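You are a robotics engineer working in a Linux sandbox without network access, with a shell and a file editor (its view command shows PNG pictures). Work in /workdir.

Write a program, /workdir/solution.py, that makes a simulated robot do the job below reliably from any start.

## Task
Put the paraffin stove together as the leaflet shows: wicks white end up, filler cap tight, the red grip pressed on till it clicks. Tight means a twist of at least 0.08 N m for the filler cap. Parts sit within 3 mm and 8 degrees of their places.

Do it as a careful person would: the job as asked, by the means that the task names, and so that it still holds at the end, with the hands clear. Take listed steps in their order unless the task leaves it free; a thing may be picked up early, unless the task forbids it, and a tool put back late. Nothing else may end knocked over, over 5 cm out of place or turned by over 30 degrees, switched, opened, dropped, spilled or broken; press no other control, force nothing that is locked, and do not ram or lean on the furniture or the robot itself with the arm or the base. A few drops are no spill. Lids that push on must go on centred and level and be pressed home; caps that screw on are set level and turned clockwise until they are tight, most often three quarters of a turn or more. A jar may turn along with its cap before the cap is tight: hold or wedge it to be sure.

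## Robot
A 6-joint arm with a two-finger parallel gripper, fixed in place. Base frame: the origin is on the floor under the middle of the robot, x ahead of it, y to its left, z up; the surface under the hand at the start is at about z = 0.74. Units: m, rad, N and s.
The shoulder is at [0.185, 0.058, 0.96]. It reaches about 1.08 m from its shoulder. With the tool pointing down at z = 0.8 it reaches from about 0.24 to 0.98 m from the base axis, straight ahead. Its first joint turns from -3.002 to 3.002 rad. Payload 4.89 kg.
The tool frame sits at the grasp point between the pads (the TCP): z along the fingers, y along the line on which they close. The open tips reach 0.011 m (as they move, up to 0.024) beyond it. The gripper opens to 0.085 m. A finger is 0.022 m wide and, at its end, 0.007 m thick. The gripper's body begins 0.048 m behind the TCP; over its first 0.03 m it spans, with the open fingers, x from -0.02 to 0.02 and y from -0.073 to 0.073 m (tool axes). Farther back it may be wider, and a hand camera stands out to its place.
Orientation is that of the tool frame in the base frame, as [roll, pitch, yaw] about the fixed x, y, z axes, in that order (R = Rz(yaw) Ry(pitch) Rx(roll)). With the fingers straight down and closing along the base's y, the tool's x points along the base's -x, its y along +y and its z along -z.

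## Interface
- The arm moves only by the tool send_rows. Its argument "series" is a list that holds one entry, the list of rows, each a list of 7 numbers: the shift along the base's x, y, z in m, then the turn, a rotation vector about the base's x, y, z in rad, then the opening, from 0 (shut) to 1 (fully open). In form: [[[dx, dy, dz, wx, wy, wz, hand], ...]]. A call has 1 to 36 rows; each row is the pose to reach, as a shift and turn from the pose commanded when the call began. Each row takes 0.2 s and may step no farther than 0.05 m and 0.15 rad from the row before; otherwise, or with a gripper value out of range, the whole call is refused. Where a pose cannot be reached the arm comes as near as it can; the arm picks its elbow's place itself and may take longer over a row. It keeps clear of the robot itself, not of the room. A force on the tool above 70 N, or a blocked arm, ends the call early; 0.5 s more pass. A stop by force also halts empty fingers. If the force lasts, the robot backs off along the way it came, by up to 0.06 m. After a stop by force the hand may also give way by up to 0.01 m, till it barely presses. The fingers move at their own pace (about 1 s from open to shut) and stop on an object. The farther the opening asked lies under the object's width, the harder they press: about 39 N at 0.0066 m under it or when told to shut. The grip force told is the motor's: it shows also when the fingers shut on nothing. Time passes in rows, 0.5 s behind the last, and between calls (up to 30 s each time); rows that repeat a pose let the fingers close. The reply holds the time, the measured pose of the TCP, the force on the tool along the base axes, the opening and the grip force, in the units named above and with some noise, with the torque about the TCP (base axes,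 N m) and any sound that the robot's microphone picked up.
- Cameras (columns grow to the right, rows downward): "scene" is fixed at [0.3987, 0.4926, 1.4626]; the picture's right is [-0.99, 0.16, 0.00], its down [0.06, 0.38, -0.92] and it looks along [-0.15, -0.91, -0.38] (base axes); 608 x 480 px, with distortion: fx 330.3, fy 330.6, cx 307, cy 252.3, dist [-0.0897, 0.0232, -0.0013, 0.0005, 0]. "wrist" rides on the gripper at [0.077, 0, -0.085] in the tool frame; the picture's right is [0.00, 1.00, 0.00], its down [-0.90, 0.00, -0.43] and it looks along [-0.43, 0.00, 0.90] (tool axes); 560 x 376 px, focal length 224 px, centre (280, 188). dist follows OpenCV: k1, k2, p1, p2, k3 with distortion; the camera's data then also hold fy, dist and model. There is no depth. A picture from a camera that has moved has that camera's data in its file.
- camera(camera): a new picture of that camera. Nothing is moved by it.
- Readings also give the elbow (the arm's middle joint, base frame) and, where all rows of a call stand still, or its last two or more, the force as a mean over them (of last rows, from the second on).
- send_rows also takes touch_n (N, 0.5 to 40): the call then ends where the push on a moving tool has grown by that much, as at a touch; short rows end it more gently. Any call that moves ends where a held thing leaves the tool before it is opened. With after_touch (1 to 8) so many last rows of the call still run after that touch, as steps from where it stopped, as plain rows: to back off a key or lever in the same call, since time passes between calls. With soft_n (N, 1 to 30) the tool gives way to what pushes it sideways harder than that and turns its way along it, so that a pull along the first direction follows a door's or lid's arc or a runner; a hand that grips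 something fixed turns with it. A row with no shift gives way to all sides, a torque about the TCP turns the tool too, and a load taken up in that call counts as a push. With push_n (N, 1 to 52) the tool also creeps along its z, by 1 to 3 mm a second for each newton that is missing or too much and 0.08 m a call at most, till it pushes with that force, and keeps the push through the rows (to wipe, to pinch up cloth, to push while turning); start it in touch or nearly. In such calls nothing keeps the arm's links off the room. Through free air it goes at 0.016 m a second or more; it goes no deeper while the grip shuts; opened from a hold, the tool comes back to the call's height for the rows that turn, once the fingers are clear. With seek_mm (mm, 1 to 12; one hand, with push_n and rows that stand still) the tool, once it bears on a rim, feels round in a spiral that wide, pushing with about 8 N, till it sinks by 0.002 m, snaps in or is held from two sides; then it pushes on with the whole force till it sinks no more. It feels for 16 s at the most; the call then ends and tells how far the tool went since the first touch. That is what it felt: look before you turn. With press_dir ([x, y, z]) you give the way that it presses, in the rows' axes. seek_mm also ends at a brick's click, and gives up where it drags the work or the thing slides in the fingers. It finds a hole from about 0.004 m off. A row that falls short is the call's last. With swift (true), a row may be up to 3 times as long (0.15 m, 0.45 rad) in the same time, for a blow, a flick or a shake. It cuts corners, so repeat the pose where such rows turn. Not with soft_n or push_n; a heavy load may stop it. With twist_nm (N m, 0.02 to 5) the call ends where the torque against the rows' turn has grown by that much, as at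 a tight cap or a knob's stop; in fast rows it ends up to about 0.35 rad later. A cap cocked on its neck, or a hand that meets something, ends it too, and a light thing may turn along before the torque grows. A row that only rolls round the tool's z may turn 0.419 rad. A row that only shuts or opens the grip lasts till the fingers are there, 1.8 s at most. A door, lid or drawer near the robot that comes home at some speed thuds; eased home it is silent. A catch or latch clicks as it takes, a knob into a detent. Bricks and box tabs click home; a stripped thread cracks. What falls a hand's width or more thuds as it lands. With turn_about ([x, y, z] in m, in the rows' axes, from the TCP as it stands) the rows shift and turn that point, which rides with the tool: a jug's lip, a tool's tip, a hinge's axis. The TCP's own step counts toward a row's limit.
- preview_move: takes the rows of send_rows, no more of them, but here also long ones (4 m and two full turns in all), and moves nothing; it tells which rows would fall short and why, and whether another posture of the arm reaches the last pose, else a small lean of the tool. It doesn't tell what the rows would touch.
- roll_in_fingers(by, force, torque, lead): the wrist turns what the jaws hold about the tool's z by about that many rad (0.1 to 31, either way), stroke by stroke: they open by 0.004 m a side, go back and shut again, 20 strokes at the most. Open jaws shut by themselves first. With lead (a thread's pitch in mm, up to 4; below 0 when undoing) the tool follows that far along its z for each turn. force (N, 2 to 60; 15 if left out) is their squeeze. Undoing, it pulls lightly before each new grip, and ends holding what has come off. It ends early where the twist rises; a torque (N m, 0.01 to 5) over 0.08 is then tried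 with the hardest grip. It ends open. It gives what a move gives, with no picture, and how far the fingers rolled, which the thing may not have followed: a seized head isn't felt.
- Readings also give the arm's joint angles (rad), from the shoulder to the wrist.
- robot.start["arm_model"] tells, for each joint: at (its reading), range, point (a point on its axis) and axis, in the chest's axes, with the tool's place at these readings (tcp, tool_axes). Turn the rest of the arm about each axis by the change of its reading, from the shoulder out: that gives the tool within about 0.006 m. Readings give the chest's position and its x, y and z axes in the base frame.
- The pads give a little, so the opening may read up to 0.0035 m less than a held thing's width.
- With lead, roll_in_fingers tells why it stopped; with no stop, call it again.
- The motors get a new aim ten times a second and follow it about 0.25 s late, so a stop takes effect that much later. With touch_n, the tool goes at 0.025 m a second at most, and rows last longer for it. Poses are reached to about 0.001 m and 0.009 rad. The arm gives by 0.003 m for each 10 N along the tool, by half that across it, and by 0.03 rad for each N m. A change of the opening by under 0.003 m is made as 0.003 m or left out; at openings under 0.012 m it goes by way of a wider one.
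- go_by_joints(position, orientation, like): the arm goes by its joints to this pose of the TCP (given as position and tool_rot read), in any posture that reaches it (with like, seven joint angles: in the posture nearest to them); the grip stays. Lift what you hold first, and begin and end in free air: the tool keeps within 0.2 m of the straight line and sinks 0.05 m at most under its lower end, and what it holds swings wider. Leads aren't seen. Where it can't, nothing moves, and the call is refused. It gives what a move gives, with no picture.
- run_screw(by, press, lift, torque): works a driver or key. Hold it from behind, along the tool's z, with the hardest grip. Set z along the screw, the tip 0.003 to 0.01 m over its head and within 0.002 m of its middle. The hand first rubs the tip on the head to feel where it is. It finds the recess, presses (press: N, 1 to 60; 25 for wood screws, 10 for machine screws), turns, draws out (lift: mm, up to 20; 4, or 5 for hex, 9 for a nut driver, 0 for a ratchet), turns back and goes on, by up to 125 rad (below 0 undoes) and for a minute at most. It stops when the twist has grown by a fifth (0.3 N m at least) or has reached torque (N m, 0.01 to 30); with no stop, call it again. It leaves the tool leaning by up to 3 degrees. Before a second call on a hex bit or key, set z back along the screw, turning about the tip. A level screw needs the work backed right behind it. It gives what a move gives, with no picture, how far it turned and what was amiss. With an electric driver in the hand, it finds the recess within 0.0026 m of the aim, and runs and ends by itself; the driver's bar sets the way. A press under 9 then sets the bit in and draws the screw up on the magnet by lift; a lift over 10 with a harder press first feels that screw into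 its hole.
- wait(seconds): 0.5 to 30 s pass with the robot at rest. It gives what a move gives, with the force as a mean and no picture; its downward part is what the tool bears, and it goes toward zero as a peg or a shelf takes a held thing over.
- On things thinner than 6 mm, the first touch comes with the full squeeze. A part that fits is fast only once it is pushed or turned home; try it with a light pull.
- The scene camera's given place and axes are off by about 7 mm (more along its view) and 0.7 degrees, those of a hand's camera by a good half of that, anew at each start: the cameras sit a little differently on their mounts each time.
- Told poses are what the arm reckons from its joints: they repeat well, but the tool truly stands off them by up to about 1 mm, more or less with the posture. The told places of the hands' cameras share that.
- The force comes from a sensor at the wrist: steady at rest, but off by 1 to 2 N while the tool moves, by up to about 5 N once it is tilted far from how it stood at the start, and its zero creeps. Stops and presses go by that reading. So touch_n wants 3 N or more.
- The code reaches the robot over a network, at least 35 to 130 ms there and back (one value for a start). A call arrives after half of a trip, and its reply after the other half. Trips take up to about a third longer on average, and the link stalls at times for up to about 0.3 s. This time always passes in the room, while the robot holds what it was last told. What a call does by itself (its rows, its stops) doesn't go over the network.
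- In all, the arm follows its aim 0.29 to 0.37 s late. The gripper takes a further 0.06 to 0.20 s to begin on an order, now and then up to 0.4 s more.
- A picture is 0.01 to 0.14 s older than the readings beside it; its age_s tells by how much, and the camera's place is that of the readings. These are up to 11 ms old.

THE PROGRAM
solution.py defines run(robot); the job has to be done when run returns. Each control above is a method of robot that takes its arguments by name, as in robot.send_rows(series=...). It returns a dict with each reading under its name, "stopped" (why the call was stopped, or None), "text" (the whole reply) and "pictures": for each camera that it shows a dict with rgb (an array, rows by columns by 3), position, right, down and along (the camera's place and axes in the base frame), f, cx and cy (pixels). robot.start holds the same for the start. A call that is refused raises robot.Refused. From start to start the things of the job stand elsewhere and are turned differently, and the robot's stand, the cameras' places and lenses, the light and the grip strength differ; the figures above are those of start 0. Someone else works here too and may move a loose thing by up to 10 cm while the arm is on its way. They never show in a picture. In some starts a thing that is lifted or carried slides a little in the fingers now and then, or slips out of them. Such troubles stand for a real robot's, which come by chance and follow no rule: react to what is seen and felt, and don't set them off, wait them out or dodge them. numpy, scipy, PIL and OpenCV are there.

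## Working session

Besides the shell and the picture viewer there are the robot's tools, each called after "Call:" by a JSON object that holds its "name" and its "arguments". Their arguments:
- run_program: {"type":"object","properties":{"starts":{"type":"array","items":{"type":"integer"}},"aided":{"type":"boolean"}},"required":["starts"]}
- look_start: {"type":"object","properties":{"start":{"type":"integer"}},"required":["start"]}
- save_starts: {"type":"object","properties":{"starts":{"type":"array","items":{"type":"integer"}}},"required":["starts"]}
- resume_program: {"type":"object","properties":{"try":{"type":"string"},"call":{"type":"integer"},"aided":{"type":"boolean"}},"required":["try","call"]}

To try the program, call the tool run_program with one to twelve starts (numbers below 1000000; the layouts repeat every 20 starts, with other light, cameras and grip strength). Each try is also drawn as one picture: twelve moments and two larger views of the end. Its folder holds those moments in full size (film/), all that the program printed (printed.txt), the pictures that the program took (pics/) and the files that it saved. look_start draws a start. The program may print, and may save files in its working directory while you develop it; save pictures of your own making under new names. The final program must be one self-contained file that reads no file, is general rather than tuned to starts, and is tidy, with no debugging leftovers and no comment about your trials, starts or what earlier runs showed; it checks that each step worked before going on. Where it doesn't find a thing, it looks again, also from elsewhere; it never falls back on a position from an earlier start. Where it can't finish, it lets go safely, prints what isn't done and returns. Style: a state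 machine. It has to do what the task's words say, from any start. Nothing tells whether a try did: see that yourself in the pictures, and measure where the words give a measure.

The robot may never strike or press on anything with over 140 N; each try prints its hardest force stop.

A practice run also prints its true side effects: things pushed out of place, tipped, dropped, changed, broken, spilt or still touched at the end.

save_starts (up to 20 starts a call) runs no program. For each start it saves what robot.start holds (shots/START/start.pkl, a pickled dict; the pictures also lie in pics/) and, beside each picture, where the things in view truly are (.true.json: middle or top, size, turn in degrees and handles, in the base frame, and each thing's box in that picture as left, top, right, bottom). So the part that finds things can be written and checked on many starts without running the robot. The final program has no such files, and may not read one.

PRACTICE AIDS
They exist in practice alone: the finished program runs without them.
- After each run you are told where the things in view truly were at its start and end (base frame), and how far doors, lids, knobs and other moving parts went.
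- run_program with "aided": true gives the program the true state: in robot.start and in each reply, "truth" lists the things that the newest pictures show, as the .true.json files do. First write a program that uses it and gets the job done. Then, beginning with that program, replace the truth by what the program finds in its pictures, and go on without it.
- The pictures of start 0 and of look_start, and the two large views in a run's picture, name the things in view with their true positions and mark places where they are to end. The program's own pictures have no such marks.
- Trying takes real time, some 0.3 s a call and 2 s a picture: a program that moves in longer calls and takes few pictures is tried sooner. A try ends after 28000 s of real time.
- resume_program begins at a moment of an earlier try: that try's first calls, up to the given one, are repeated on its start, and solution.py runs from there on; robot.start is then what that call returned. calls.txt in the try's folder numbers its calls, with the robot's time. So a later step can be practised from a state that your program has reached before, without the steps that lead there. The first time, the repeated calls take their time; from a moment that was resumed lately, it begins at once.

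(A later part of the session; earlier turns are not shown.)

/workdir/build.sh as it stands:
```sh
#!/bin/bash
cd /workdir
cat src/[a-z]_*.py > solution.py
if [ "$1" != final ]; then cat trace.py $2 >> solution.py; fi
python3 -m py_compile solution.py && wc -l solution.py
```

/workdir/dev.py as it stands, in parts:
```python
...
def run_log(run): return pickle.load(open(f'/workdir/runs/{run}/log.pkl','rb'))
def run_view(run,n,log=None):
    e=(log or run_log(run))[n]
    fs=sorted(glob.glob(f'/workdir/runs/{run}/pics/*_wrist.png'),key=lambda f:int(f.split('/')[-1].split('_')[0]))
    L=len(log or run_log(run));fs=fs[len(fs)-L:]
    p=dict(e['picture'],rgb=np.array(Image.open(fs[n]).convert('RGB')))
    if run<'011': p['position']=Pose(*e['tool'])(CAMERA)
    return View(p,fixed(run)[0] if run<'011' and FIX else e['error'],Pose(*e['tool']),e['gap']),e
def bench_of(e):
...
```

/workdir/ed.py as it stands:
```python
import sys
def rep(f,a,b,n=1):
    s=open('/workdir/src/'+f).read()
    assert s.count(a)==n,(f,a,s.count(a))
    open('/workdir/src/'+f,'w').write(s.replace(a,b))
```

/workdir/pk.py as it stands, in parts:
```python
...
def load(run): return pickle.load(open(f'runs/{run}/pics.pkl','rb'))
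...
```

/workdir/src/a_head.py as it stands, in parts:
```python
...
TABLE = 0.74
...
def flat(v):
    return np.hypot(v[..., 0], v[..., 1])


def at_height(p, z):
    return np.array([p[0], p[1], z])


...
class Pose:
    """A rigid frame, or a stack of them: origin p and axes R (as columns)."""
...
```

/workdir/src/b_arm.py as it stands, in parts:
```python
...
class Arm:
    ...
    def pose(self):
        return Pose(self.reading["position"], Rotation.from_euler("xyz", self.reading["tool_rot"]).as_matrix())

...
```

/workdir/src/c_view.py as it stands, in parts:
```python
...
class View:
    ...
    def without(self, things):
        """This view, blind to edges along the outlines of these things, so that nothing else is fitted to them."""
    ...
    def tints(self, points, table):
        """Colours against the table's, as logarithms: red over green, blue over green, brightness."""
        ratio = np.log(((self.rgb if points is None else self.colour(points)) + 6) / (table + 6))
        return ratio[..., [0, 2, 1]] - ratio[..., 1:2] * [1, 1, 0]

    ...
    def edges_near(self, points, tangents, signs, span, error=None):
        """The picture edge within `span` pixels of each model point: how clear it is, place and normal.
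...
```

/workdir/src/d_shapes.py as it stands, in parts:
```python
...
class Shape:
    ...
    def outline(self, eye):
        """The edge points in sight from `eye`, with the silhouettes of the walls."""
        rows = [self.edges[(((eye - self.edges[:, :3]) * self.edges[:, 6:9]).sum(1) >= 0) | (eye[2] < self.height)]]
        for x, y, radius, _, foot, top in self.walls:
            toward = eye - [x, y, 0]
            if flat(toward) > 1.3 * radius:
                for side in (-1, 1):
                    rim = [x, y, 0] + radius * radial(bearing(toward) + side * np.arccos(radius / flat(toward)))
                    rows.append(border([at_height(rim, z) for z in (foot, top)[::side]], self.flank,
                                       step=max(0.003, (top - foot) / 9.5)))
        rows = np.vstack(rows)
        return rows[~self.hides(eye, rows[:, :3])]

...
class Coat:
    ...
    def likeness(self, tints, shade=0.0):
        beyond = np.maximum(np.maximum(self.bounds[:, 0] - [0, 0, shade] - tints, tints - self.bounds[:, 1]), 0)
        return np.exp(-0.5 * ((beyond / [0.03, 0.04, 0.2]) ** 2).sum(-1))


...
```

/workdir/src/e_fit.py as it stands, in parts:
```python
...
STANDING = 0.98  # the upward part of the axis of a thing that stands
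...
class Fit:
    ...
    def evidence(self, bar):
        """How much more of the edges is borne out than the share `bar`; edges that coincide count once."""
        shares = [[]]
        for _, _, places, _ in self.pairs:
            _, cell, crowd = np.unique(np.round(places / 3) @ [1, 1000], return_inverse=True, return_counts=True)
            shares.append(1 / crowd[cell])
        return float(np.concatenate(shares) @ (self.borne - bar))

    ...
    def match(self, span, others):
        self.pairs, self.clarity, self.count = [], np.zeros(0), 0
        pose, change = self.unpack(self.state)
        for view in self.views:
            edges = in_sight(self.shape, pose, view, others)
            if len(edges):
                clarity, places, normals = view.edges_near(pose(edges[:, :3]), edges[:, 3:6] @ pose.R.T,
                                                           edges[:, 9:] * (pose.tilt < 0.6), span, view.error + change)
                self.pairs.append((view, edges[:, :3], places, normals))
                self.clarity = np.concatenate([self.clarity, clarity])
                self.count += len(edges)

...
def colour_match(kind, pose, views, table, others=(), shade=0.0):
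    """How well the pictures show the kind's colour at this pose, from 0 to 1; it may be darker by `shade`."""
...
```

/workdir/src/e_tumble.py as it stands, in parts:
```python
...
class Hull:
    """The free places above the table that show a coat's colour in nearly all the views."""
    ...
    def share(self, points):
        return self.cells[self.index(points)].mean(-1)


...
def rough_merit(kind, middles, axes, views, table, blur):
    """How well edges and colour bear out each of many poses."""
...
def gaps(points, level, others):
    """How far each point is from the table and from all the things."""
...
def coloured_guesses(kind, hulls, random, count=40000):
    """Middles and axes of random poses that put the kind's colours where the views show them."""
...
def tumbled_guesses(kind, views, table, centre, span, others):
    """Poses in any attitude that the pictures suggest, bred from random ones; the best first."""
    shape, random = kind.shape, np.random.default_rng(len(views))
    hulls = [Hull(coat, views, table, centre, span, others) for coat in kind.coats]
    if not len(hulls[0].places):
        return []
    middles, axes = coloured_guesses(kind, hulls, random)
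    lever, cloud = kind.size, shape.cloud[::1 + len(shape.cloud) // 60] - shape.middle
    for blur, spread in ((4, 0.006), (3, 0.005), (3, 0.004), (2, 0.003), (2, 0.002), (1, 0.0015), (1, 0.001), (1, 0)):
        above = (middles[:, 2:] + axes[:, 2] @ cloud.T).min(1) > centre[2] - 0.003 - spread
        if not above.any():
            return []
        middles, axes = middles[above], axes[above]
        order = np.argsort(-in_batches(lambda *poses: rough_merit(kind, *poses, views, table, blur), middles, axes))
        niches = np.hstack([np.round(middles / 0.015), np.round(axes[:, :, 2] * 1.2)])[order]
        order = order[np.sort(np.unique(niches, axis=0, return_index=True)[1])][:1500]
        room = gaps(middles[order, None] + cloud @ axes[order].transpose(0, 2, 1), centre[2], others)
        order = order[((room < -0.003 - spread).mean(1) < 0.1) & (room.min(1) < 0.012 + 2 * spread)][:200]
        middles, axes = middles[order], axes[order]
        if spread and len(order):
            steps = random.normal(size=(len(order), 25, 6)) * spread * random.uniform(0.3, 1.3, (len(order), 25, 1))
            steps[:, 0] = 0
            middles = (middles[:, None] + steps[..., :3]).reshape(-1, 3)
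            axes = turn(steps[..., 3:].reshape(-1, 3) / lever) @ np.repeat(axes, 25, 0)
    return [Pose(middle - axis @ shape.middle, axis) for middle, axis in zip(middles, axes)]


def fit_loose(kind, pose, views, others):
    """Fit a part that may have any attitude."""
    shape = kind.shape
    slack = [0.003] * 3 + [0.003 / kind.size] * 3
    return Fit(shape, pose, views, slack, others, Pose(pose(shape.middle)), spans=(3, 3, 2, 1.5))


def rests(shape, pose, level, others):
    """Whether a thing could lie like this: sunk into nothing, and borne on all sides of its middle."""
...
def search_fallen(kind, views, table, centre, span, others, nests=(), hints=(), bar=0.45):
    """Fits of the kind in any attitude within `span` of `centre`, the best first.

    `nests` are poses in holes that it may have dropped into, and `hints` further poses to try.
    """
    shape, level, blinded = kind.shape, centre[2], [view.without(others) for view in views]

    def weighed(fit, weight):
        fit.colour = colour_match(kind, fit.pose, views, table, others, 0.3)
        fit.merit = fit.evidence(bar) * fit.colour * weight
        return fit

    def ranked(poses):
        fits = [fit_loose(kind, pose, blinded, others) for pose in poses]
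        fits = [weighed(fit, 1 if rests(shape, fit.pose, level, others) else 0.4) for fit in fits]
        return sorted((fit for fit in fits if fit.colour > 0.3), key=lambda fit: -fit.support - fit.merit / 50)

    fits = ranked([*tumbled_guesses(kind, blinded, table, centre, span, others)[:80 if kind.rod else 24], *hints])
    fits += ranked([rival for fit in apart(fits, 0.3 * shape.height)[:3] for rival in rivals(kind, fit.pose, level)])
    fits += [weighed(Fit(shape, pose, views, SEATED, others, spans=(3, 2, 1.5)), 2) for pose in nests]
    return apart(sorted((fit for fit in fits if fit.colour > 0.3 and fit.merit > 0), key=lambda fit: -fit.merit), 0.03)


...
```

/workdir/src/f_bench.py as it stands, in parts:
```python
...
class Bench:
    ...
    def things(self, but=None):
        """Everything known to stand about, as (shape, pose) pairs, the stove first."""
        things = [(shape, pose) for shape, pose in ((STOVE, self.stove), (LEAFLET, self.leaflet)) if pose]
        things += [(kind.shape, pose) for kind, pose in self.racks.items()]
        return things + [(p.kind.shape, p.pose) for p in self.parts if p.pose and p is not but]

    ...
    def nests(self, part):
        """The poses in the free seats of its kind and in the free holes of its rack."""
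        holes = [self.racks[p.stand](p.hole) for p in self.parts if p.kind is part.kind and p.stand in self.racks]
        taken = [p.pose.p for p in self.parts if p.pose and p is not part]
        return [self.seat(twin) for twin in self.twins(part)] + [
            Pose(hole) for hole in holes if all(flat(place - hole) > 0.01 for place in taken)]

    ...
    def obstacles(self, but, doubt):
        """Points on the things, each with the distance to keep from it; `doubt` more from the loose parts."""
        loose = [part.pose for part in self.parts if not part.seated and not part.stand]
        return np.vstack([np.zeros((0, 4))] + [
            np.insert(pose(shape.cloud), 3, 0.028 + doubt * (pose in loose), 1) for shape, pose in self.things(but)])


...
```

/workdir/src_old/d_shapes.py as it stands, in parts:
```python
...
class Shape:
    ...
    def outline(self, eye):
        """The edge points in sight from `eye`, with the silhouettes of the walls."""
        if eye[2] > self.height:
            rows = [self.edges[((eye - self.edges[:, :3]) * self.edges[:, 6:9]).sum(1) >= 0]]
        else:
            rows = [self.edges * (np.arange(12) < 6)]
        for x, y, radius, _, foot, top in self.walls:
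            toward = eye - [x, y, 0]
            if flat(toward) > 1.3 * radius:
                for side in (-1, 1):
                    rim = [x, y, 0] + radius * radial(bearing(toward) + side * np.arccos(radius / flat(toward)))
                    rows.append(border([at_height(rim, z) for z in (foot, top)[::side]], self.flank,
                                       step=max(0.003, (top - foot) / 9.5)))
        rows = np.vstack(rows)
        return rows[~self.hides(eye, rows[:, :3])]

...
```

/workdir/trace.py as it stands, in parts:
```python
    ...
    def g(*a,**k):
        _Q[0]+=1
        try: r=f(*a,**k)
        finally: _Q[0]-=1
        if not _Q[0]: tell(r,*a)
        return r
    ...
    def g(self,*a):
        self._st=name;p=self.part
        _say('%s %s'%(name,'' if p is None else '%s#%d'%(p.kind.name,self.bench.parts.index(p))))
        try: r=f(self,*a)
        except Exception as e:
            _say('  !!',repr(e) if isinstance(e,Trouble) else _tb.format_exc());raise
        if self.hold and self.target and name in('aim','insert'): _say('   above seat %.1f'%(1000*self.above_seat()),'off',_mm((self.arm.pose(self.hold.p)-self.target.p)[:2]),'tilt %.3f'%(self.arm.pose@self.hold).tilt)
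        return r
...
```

View /workdir/v/b.png

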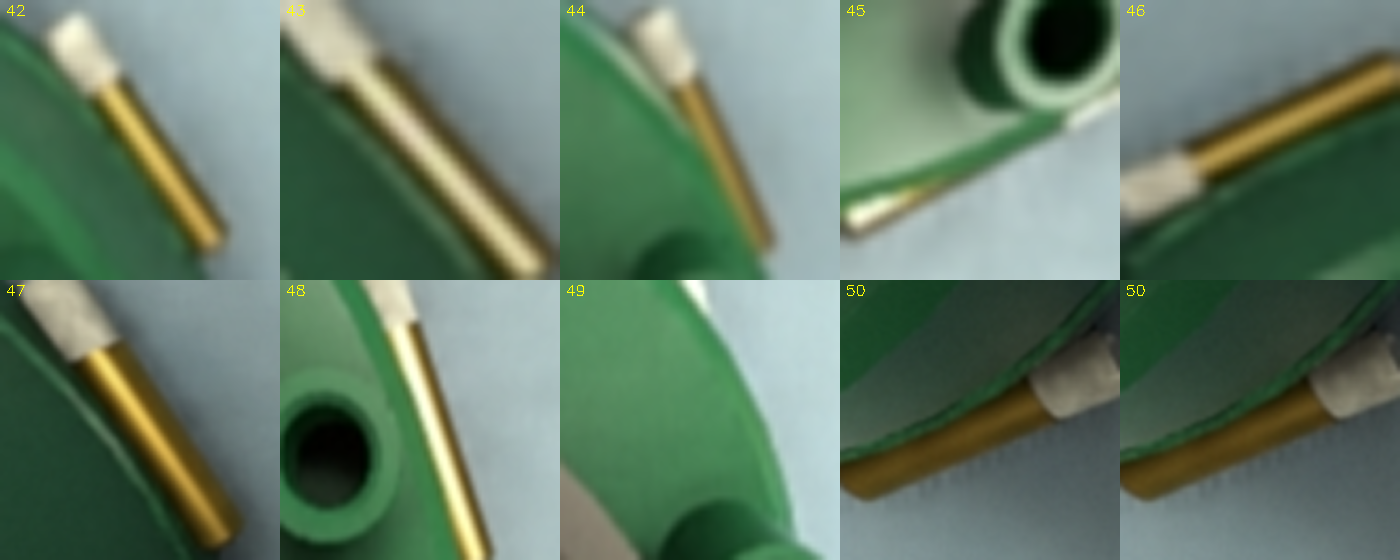

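View /workdir/v/a.png

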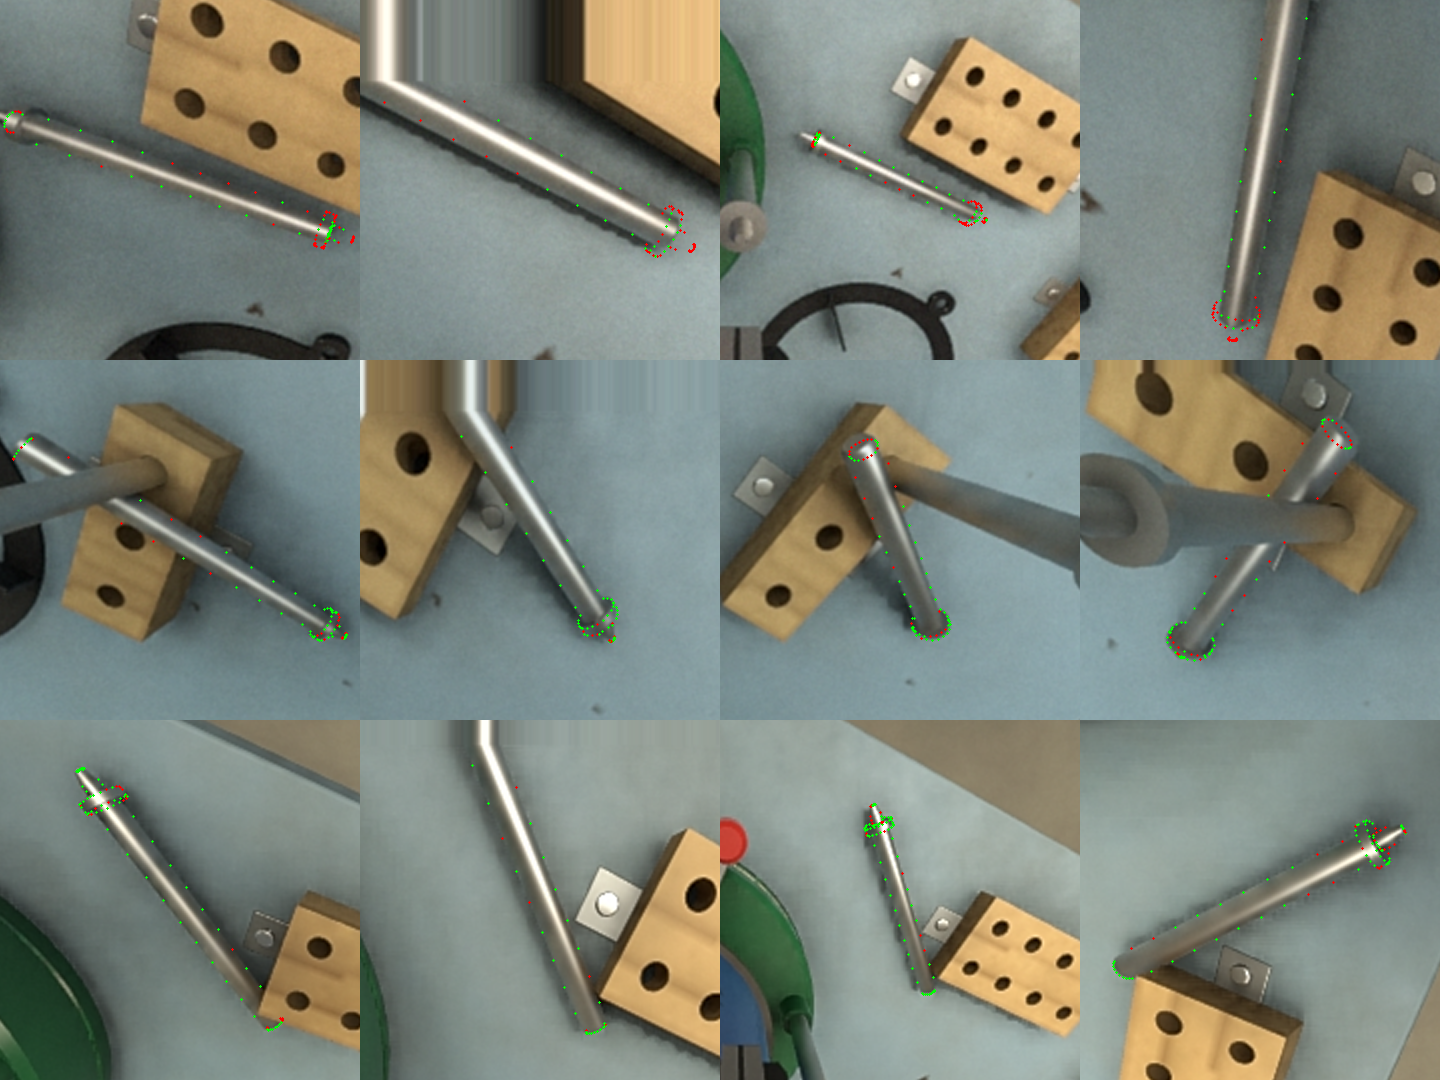

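```bash
cd /workdir; time python3 t43.py "k in (9,20,43,49,70,80,86,99)"
```

```text
9 53#4 t90 W [d272 t2 s0.69 m18] [d287 t116 s0.55 m7] C [d2 t93 s0.68 m11] [d272 t2 s0.63 m4]
20 54#16 t89 W [d15 t89 s0.50 m22] [d42 t132 s0.67 m12] C [d1 t89 s0.81 m59]
43 56#16 t89 W [d4 t90 s0.71 m51] [d326 t89 s0.50 m10] C [d6 t90 s0.63 m14] [d51 t89 s0.54 m1]
49 58#16 t37 W [d41 t35 s0.66 m20] [d71 t25 s0.58 m9] (elsewhere)
70 61#15 t109 W [d5 t116 s0.76 m40] [d493 t118 s0.53 m4] C [d4 t113 s0.72 m20]
80 63#16 t90 W [d1 t90 s0.89 m92] [d30 t88 s0.34 m18] C [d0 t90 s0.87 m57] [d44 t92 s0.53 m0]
86 64#16 t89 W [d4 t90 s0.70 m51] [d30 t90 s0.57 m21] C [d1 t89 s0.76 m36]
99 66#14 t89 W [d3 t92 s0.63 m43] [d268 t86 s0.61 m14] C [d2 t89 s0.57 m9] [d212 t0 s0.25 m2]
real	2m8.124s
user	4m0.744s
sys	0m0.621s
```

```bash
cd /workdir; python3 - <<'E'
from ed import rep
rep('d_shapes.py','''        rows = [self.edges[(((eye - self.edges[:, :3]) * self.edges[:, 6:9]).sum(1) >= 0) | (eye[2] < self.height)]]
''','''        if eye[2] > self.height:
            rows = [self.edges[((eye - self.edges[:, :3]) * self.edges[:, 6:9]).sum(1) >= 0]]
        else:
            rows = [self.edges * (np.arange(12) < 6)]
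''')
rep('e_fit.py','''                clarity, places, normals = view.edges_near(pose(edges[:, :3]), edges[:, 3:6] @ pose.R.T,
                                                           edges[:, 9:] * (pose.tilt < 0.6), span, view.error + change)''','''                signs = edges[:, 9:] * (pose.tilt < 0.6 or span > 1.5)
                clarity, places, normals = view.edges_near(pose(edges[:, :3]), edges[:, 3:6] @ pose.R.T, signs, span,
                                                           view.error + change)''')
E
time python3 t43.py "k in (20,43,49,70,80,86,99)"
```

```text
20 54#16 t89 W [d24 t96 s0.59 m33] [d13 t93 s0.51 m23] C [d1 t89 s0.83 m65] [d61 t91 s0.62 m3]
43 56#16 t89 W [d3 t92 s0.78 m54] [d318 t94 s0.56 m11] C [d1 t89 s0.75 m32]
49 58#16 t37 W [d43 t35 s0.66 m14] [d71 t25 s0.58 m9] (elsewhere)
70 61#15 t109 W [d5 t117 s0.75 m45] [d499 t62 s0.55 m4] C [d4 t113 s0.72 m19]
80 63#16 t90 W [d1 t90 s0.91 m95] [d32 t90 s0.34 m17] C [d1 t90 s0.86 m57] [d67 t36 s0.63 m1]
86 64#16 t89 W [d1 t90 s0.84 m77] [d31 t91 s0.64 m35] C [d1 t89 s0.77 m42]
99 66#14 t89 W [d4 t89 s0.60 m29] [d36 t120 s0.64 m9] C [d2 t89 s0.77 m47] [d212 t0 s0.25 m2]
real	1m46.647s
user	3m13.231s
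sys	0m0.522s
```

```bash
cd /workdir; cat > t47.py <<'E'
exec(open('/workdir/eps.py').read().split("if __name__")[0])
E=pickle.load(open('eps.pkl','rb'))
ep=E[9];run=ep['run'];L=run_log(run)
e=L[ep['wide'][0]];b=bench_of(e);part=b.parts[ep['i']];K=part.kind;part.pose=None
true=Pose(*L[ep['close'][0]]['poses'][ep['i']])
V=[run_view(run,n,L)[0] for n in ep['wide']];o=b.things();B=[v.without(o) for v in V]
c=at_height(np.mean([v.tool.p for v in V[1:3]],0),b.level)
H=[Hull(co,B,e['table'],c,.35,o) for co in K.coats]
for h,co in zip(H,K.coats):
    print(len(h.places),h.share(true(co.points)));print(np.array([co.likeness(v.tints(true(co.points),e['table'])) for v in V]).round(1))
m,a=coloured_guesses(K,H,np.random.default_rng(0));d=np.linalg.norm(m-true(K.shape.middle),axis=1);print(len(m),((d<.008)&(a[:,:,2]@true.axis>.95)).sum(),(a[:,2,2]>STANDING).mean())
for blur in (4,3,2,1):
    r=rough_merit(K,m,a,B,e['table'],blur);t=rough_merit(K,true(K.shape.middle)[None],true.R[None],B,e['table'],blur);print(blur,t,(r>t).sum(),r.max())
print(np.sort(gaps(true(K.shape.cloud),b.level,o))[:12])
G=tumbled_guesses(K,B,e['table'],c,.35,o);print([ (i,int(np.degrees(g.tilt))) for i,g in enumerate(G) if np.linalg.norm(g(K.shape.middle)-true(K.shape.middle))<.02],len(G))
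f=fit_loose(K,true,B,o);print(f.support,f.evidence(.45),colour_match(K,f.pose,V,e['table'],o,.3),rests(K.shape,f.pose,b.level,o))
E
python3 t47.py
```

```text
72851 1.0
[[1.  1.  1.  1.  1.  1. ]
 [1.  1.  1.  1.  1.  1. ]
 [1.  1.  1.  1.  1.  1. ]
 [0.1 0.3 0.4 0.1 0.  0. ]
 [1.  1.  1.  1.  1.  1. ]]
5804 0.6666666666666666
[[1.  1.  1.  1.  1.  1. ]
 [0.1 1.  0.3 0.  0.  0. ]
 [0.  0.  1.  0.  1.  1. ]
 [0.  0.  0.  0.  0.  0. ]
 [1.  1.  1.  1.  1.  1. ]]
29215 26 0.8949169946945063
4 [0.0679] 6979 0.12677268572792946
3 [0.0587] 4028 0.10789061626208467
2 [0.0538] 1171 0.095409506069407
1 [0.0514] 211 0.09170415725939243
[-0.0031 -0.0029 -0.0029 -0.0023 -0.0023 -0.0012 -0.0012 -0.0003 -0.0001  0.      0.0001  0.0002]
[] 193
0.8529411764705882 41.80714285714283 0.7594907272760638 True
```

```bash
cd /workdir; python3 - <<'E'
from ed import rep
rep('e_tumble.py','''    """Poses in any attitude that the pictures suggest, bred from random ones; the best first."""
    shape, random = kind.shape, np.random.default_rng(len(views))
    hulls = [Hull(coat, views, table, centre, span, others) for coat in kind.coats]
    if not len(hulls[0].places):
        return []
    middles, axes = coloured_guesses(kind, hulls, random)
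    lever, cloud = kind.size, shape.cloud[::1 + len(shape.cloud) // 60] - shape.middle
''','''    """Poses in any attitude that the pictures suggest."""
    random = np.random.default_rng(len(views))
    hulls = [Hull(coat, views, table, centre, span, others) for coat in kind.coats]
    if not len(hulls[0].places):
        return []
    middles, axes = coloured_guesses(kind, hulls, random)
    standing = axes[:, 2, 2] > STANDING
    return [pose for group, count in ((standing, 8), (~standing, 70 if kind.rod else 22))
            for pose in bred(kind, middles[group], axes[group], views, table, centre[2], others, random)[:count]]


def bred(kind, middles, axes, views, table, level, others, random):
    """The poses that come of varying these and keeping the likely ones, the best first."""
    shape = kind.shape
    cloud = shape.cloud[::1 + len(shape.cloud) // 60] - shape.middle
''')
rep('e_tumble.py','''.min(1) > centre[2] - 0.003 - spread''','''.min(1) > level - 0.003 - spread''')
rep('e_tumble.py','''transpose(0, 2, 1), centre[2], others)''','''transpose(0, 2, 1), level, others)''')
rep('e_tumble.py','''reshape(-1, 3) / lever)''','''reshape(-1, 3) / kind.size)''')
rep('e_tumble.py','''[*tumbled_guesses(kind, blinded, table, centre, span, others)[:80 if kind.rod else 24], *hints]''','''[*tumbled_guesses(kind, blinded, table, centre, span, others), *hints]''')
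E
python3 t47.py | tail -2; time python3 t43.py "k in (1,9,39,64,77,82,96,46,47,54,55,90,102,3)"
```

```text
[(10, 85), (11, 84)] 78
0.8529411764705882 41.80714285714283 0.7594907272760638 True
1 52#4 t90 W [d1 t92 s0.86 m54] [d363 t8 s0.66 m12] C [d1 t91 s0.79 m37]
3 52#6 t0 W [d2 t0 s0.90 m69] [d246 t98 s0.79 m11] C [d1 t0 s0.82 m67]
9 53#4 t90 W [d1 t88 s0.87 m32] [d258 t8 s0.62 m12] C [d0 t89 s0.84 m22]
39 56#6 t90 W [d2 t91 s0.91 m72] [d214 t0 s0.40 m5] C [d1 t91 s0.84 m53]
46 58#5 t0 W [d2 t0 s0.83 m58] [d263 t1 s0.72 m21] (elsewhere)
47 58#6 t0 W [d95 t0 s0.92 m78] [d2 t0 s0.84 m55] (elsewhere)
54 59#7 t0 W [d2 t0 s0.86 m70] [d131 t91 s0.85 m67] (elsewhere)
55 59#8 t0 W [d2 t0 s0.91 m67] [d33 t0 s0.89 m65] (elsewhere)
64 61#3 t90 W [d1 t90 s0.89 m71] [d320 t2 s0.64 m16] C [d1 t90 s0.84 m50]
77 63#6 t90 W [d2 t91 s0.88 m58] [d211 t94 s0.58 m9] C [d2 t91 s0.87 m55] [d96 t50 s0.65 m4]
82 64#4 t90 W [d2 t89 s0.89 m59] [d488 t5 s0.69 m17] C [d1 t91 s0.81 m47] [d112 t9 s0.64 m2]
90 65#7 t0 W [d1 t0 s0.83 m58] [d374 t119 s0.61 m9] C [d1 t0 s0.94 m70]
96 66#8 t0 W [d2 t0 s0.68 m40] [d229 t0 s0.70 m17] C [d2 t0 s0.80 m44]
102 67#5 t0 W [d2 t0 s0.86 m68] [d301 t6 s0.66 m17] (elsewhere)
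real	3m23.053s
user	6m28.717s
sys	0m0.516s
```

```bash
cd /workdir; awk 'length>120{print FILENAME": "FNR": "$0}' src/*.py; python3 -m pyflakes --version 2>/dev/null
```

```text
src/b_arm.py: 135:             if self.reading["stopped"] or any(words in self.reading["text"] for words in ("commanded pose", "short by")):
src/f_bench.py: 246:         extra = np.where((floor > -0.002) & (slant < 1.06), 1.5 * slant ** 2 + 500 * np.maximum(0.001 - floor, 0), np.inf)
src/f_bench.py: 255:         costs = 80 * np.maximum(0.06 - room, 0) + 100 * (room < 0.005) + 15 * (1 - bare.mean(1)) + 5 * flat(spots - near)
src/g_job.py: 46:         ground = np.where(over, obstacles[:, 2], 0).max(1, initial=self.bench.level if self.bench.stove else TABLE + 0.23)
src/g_job.py: 222:         fits = search_fallen(part.kind, views, self.table, bench.stove([x, y, 0]), 0.35, bench.things(), bench.nests(part))
```

```bash
cd /workdir; python3 - <<'E'
from ed import rep
rep('b_arm.py','''            if self.reading["stopped"] or any(words in self.reading["text"] for words in ("commanded pose", "short by")):
''','''            text = self.reading["text"]
            if self.reading["stopped"] or "commanded pose" in text or "short by" in text:
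''')
rep('f_bench.py','''        extra = np.where((floor > -0.002) & (slant < 1.06), 1.5 * slant ** 2 + 500 * np.maximum(0.001 - floor, 0), np.inf)
''','''        extra = 1.5 * slant ** 2 + 500 * np.maximum(0.001 - floor, 0)
        extra[(floor < -0.002) | (slant > 1.06)] = np.inf
''')
rep('f_bench.py','''        costs = 80 * np.maximum(0.06 - room, 0) + 100 * (room < 0.005) + 15 * (1 - bare.mean(1)) + 5 * flat(spots - near)
''','''        costs = 80 * np.maximum(0.06 - room, 0) + 100 * (room < 0.005)
        costs += 15 * (1 - bare.mean(1)) + 5 * flat(spots - near)
''')
rep('g_job.py','''        ground = np.where(over, obstacles[:, 2], 0).max(1, initial=self.bench.level if self.bench.stove else TABLE + 0.23)
''','''        floor = self.bench.level if self.bench.stove else TABLE + 0.23
        ground = np.where(over, obstacles[:, 2], 0).max(1, initial=floor)
''')
rep('g_job.py','''        fits = search_fallen(part.kind, views, self.table, bench.stove([x, y, 0]), 0.35, bench.things(), bench.nests(part))
''','''        centre = bench.stove([x, y, 0])
        fits = search_fallen(part.kind, views, self.table, centre, 0.35, bench.things(), bench.nests(part))
''')
E
./build.sh dev
```

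```text
2061 solution.py
```

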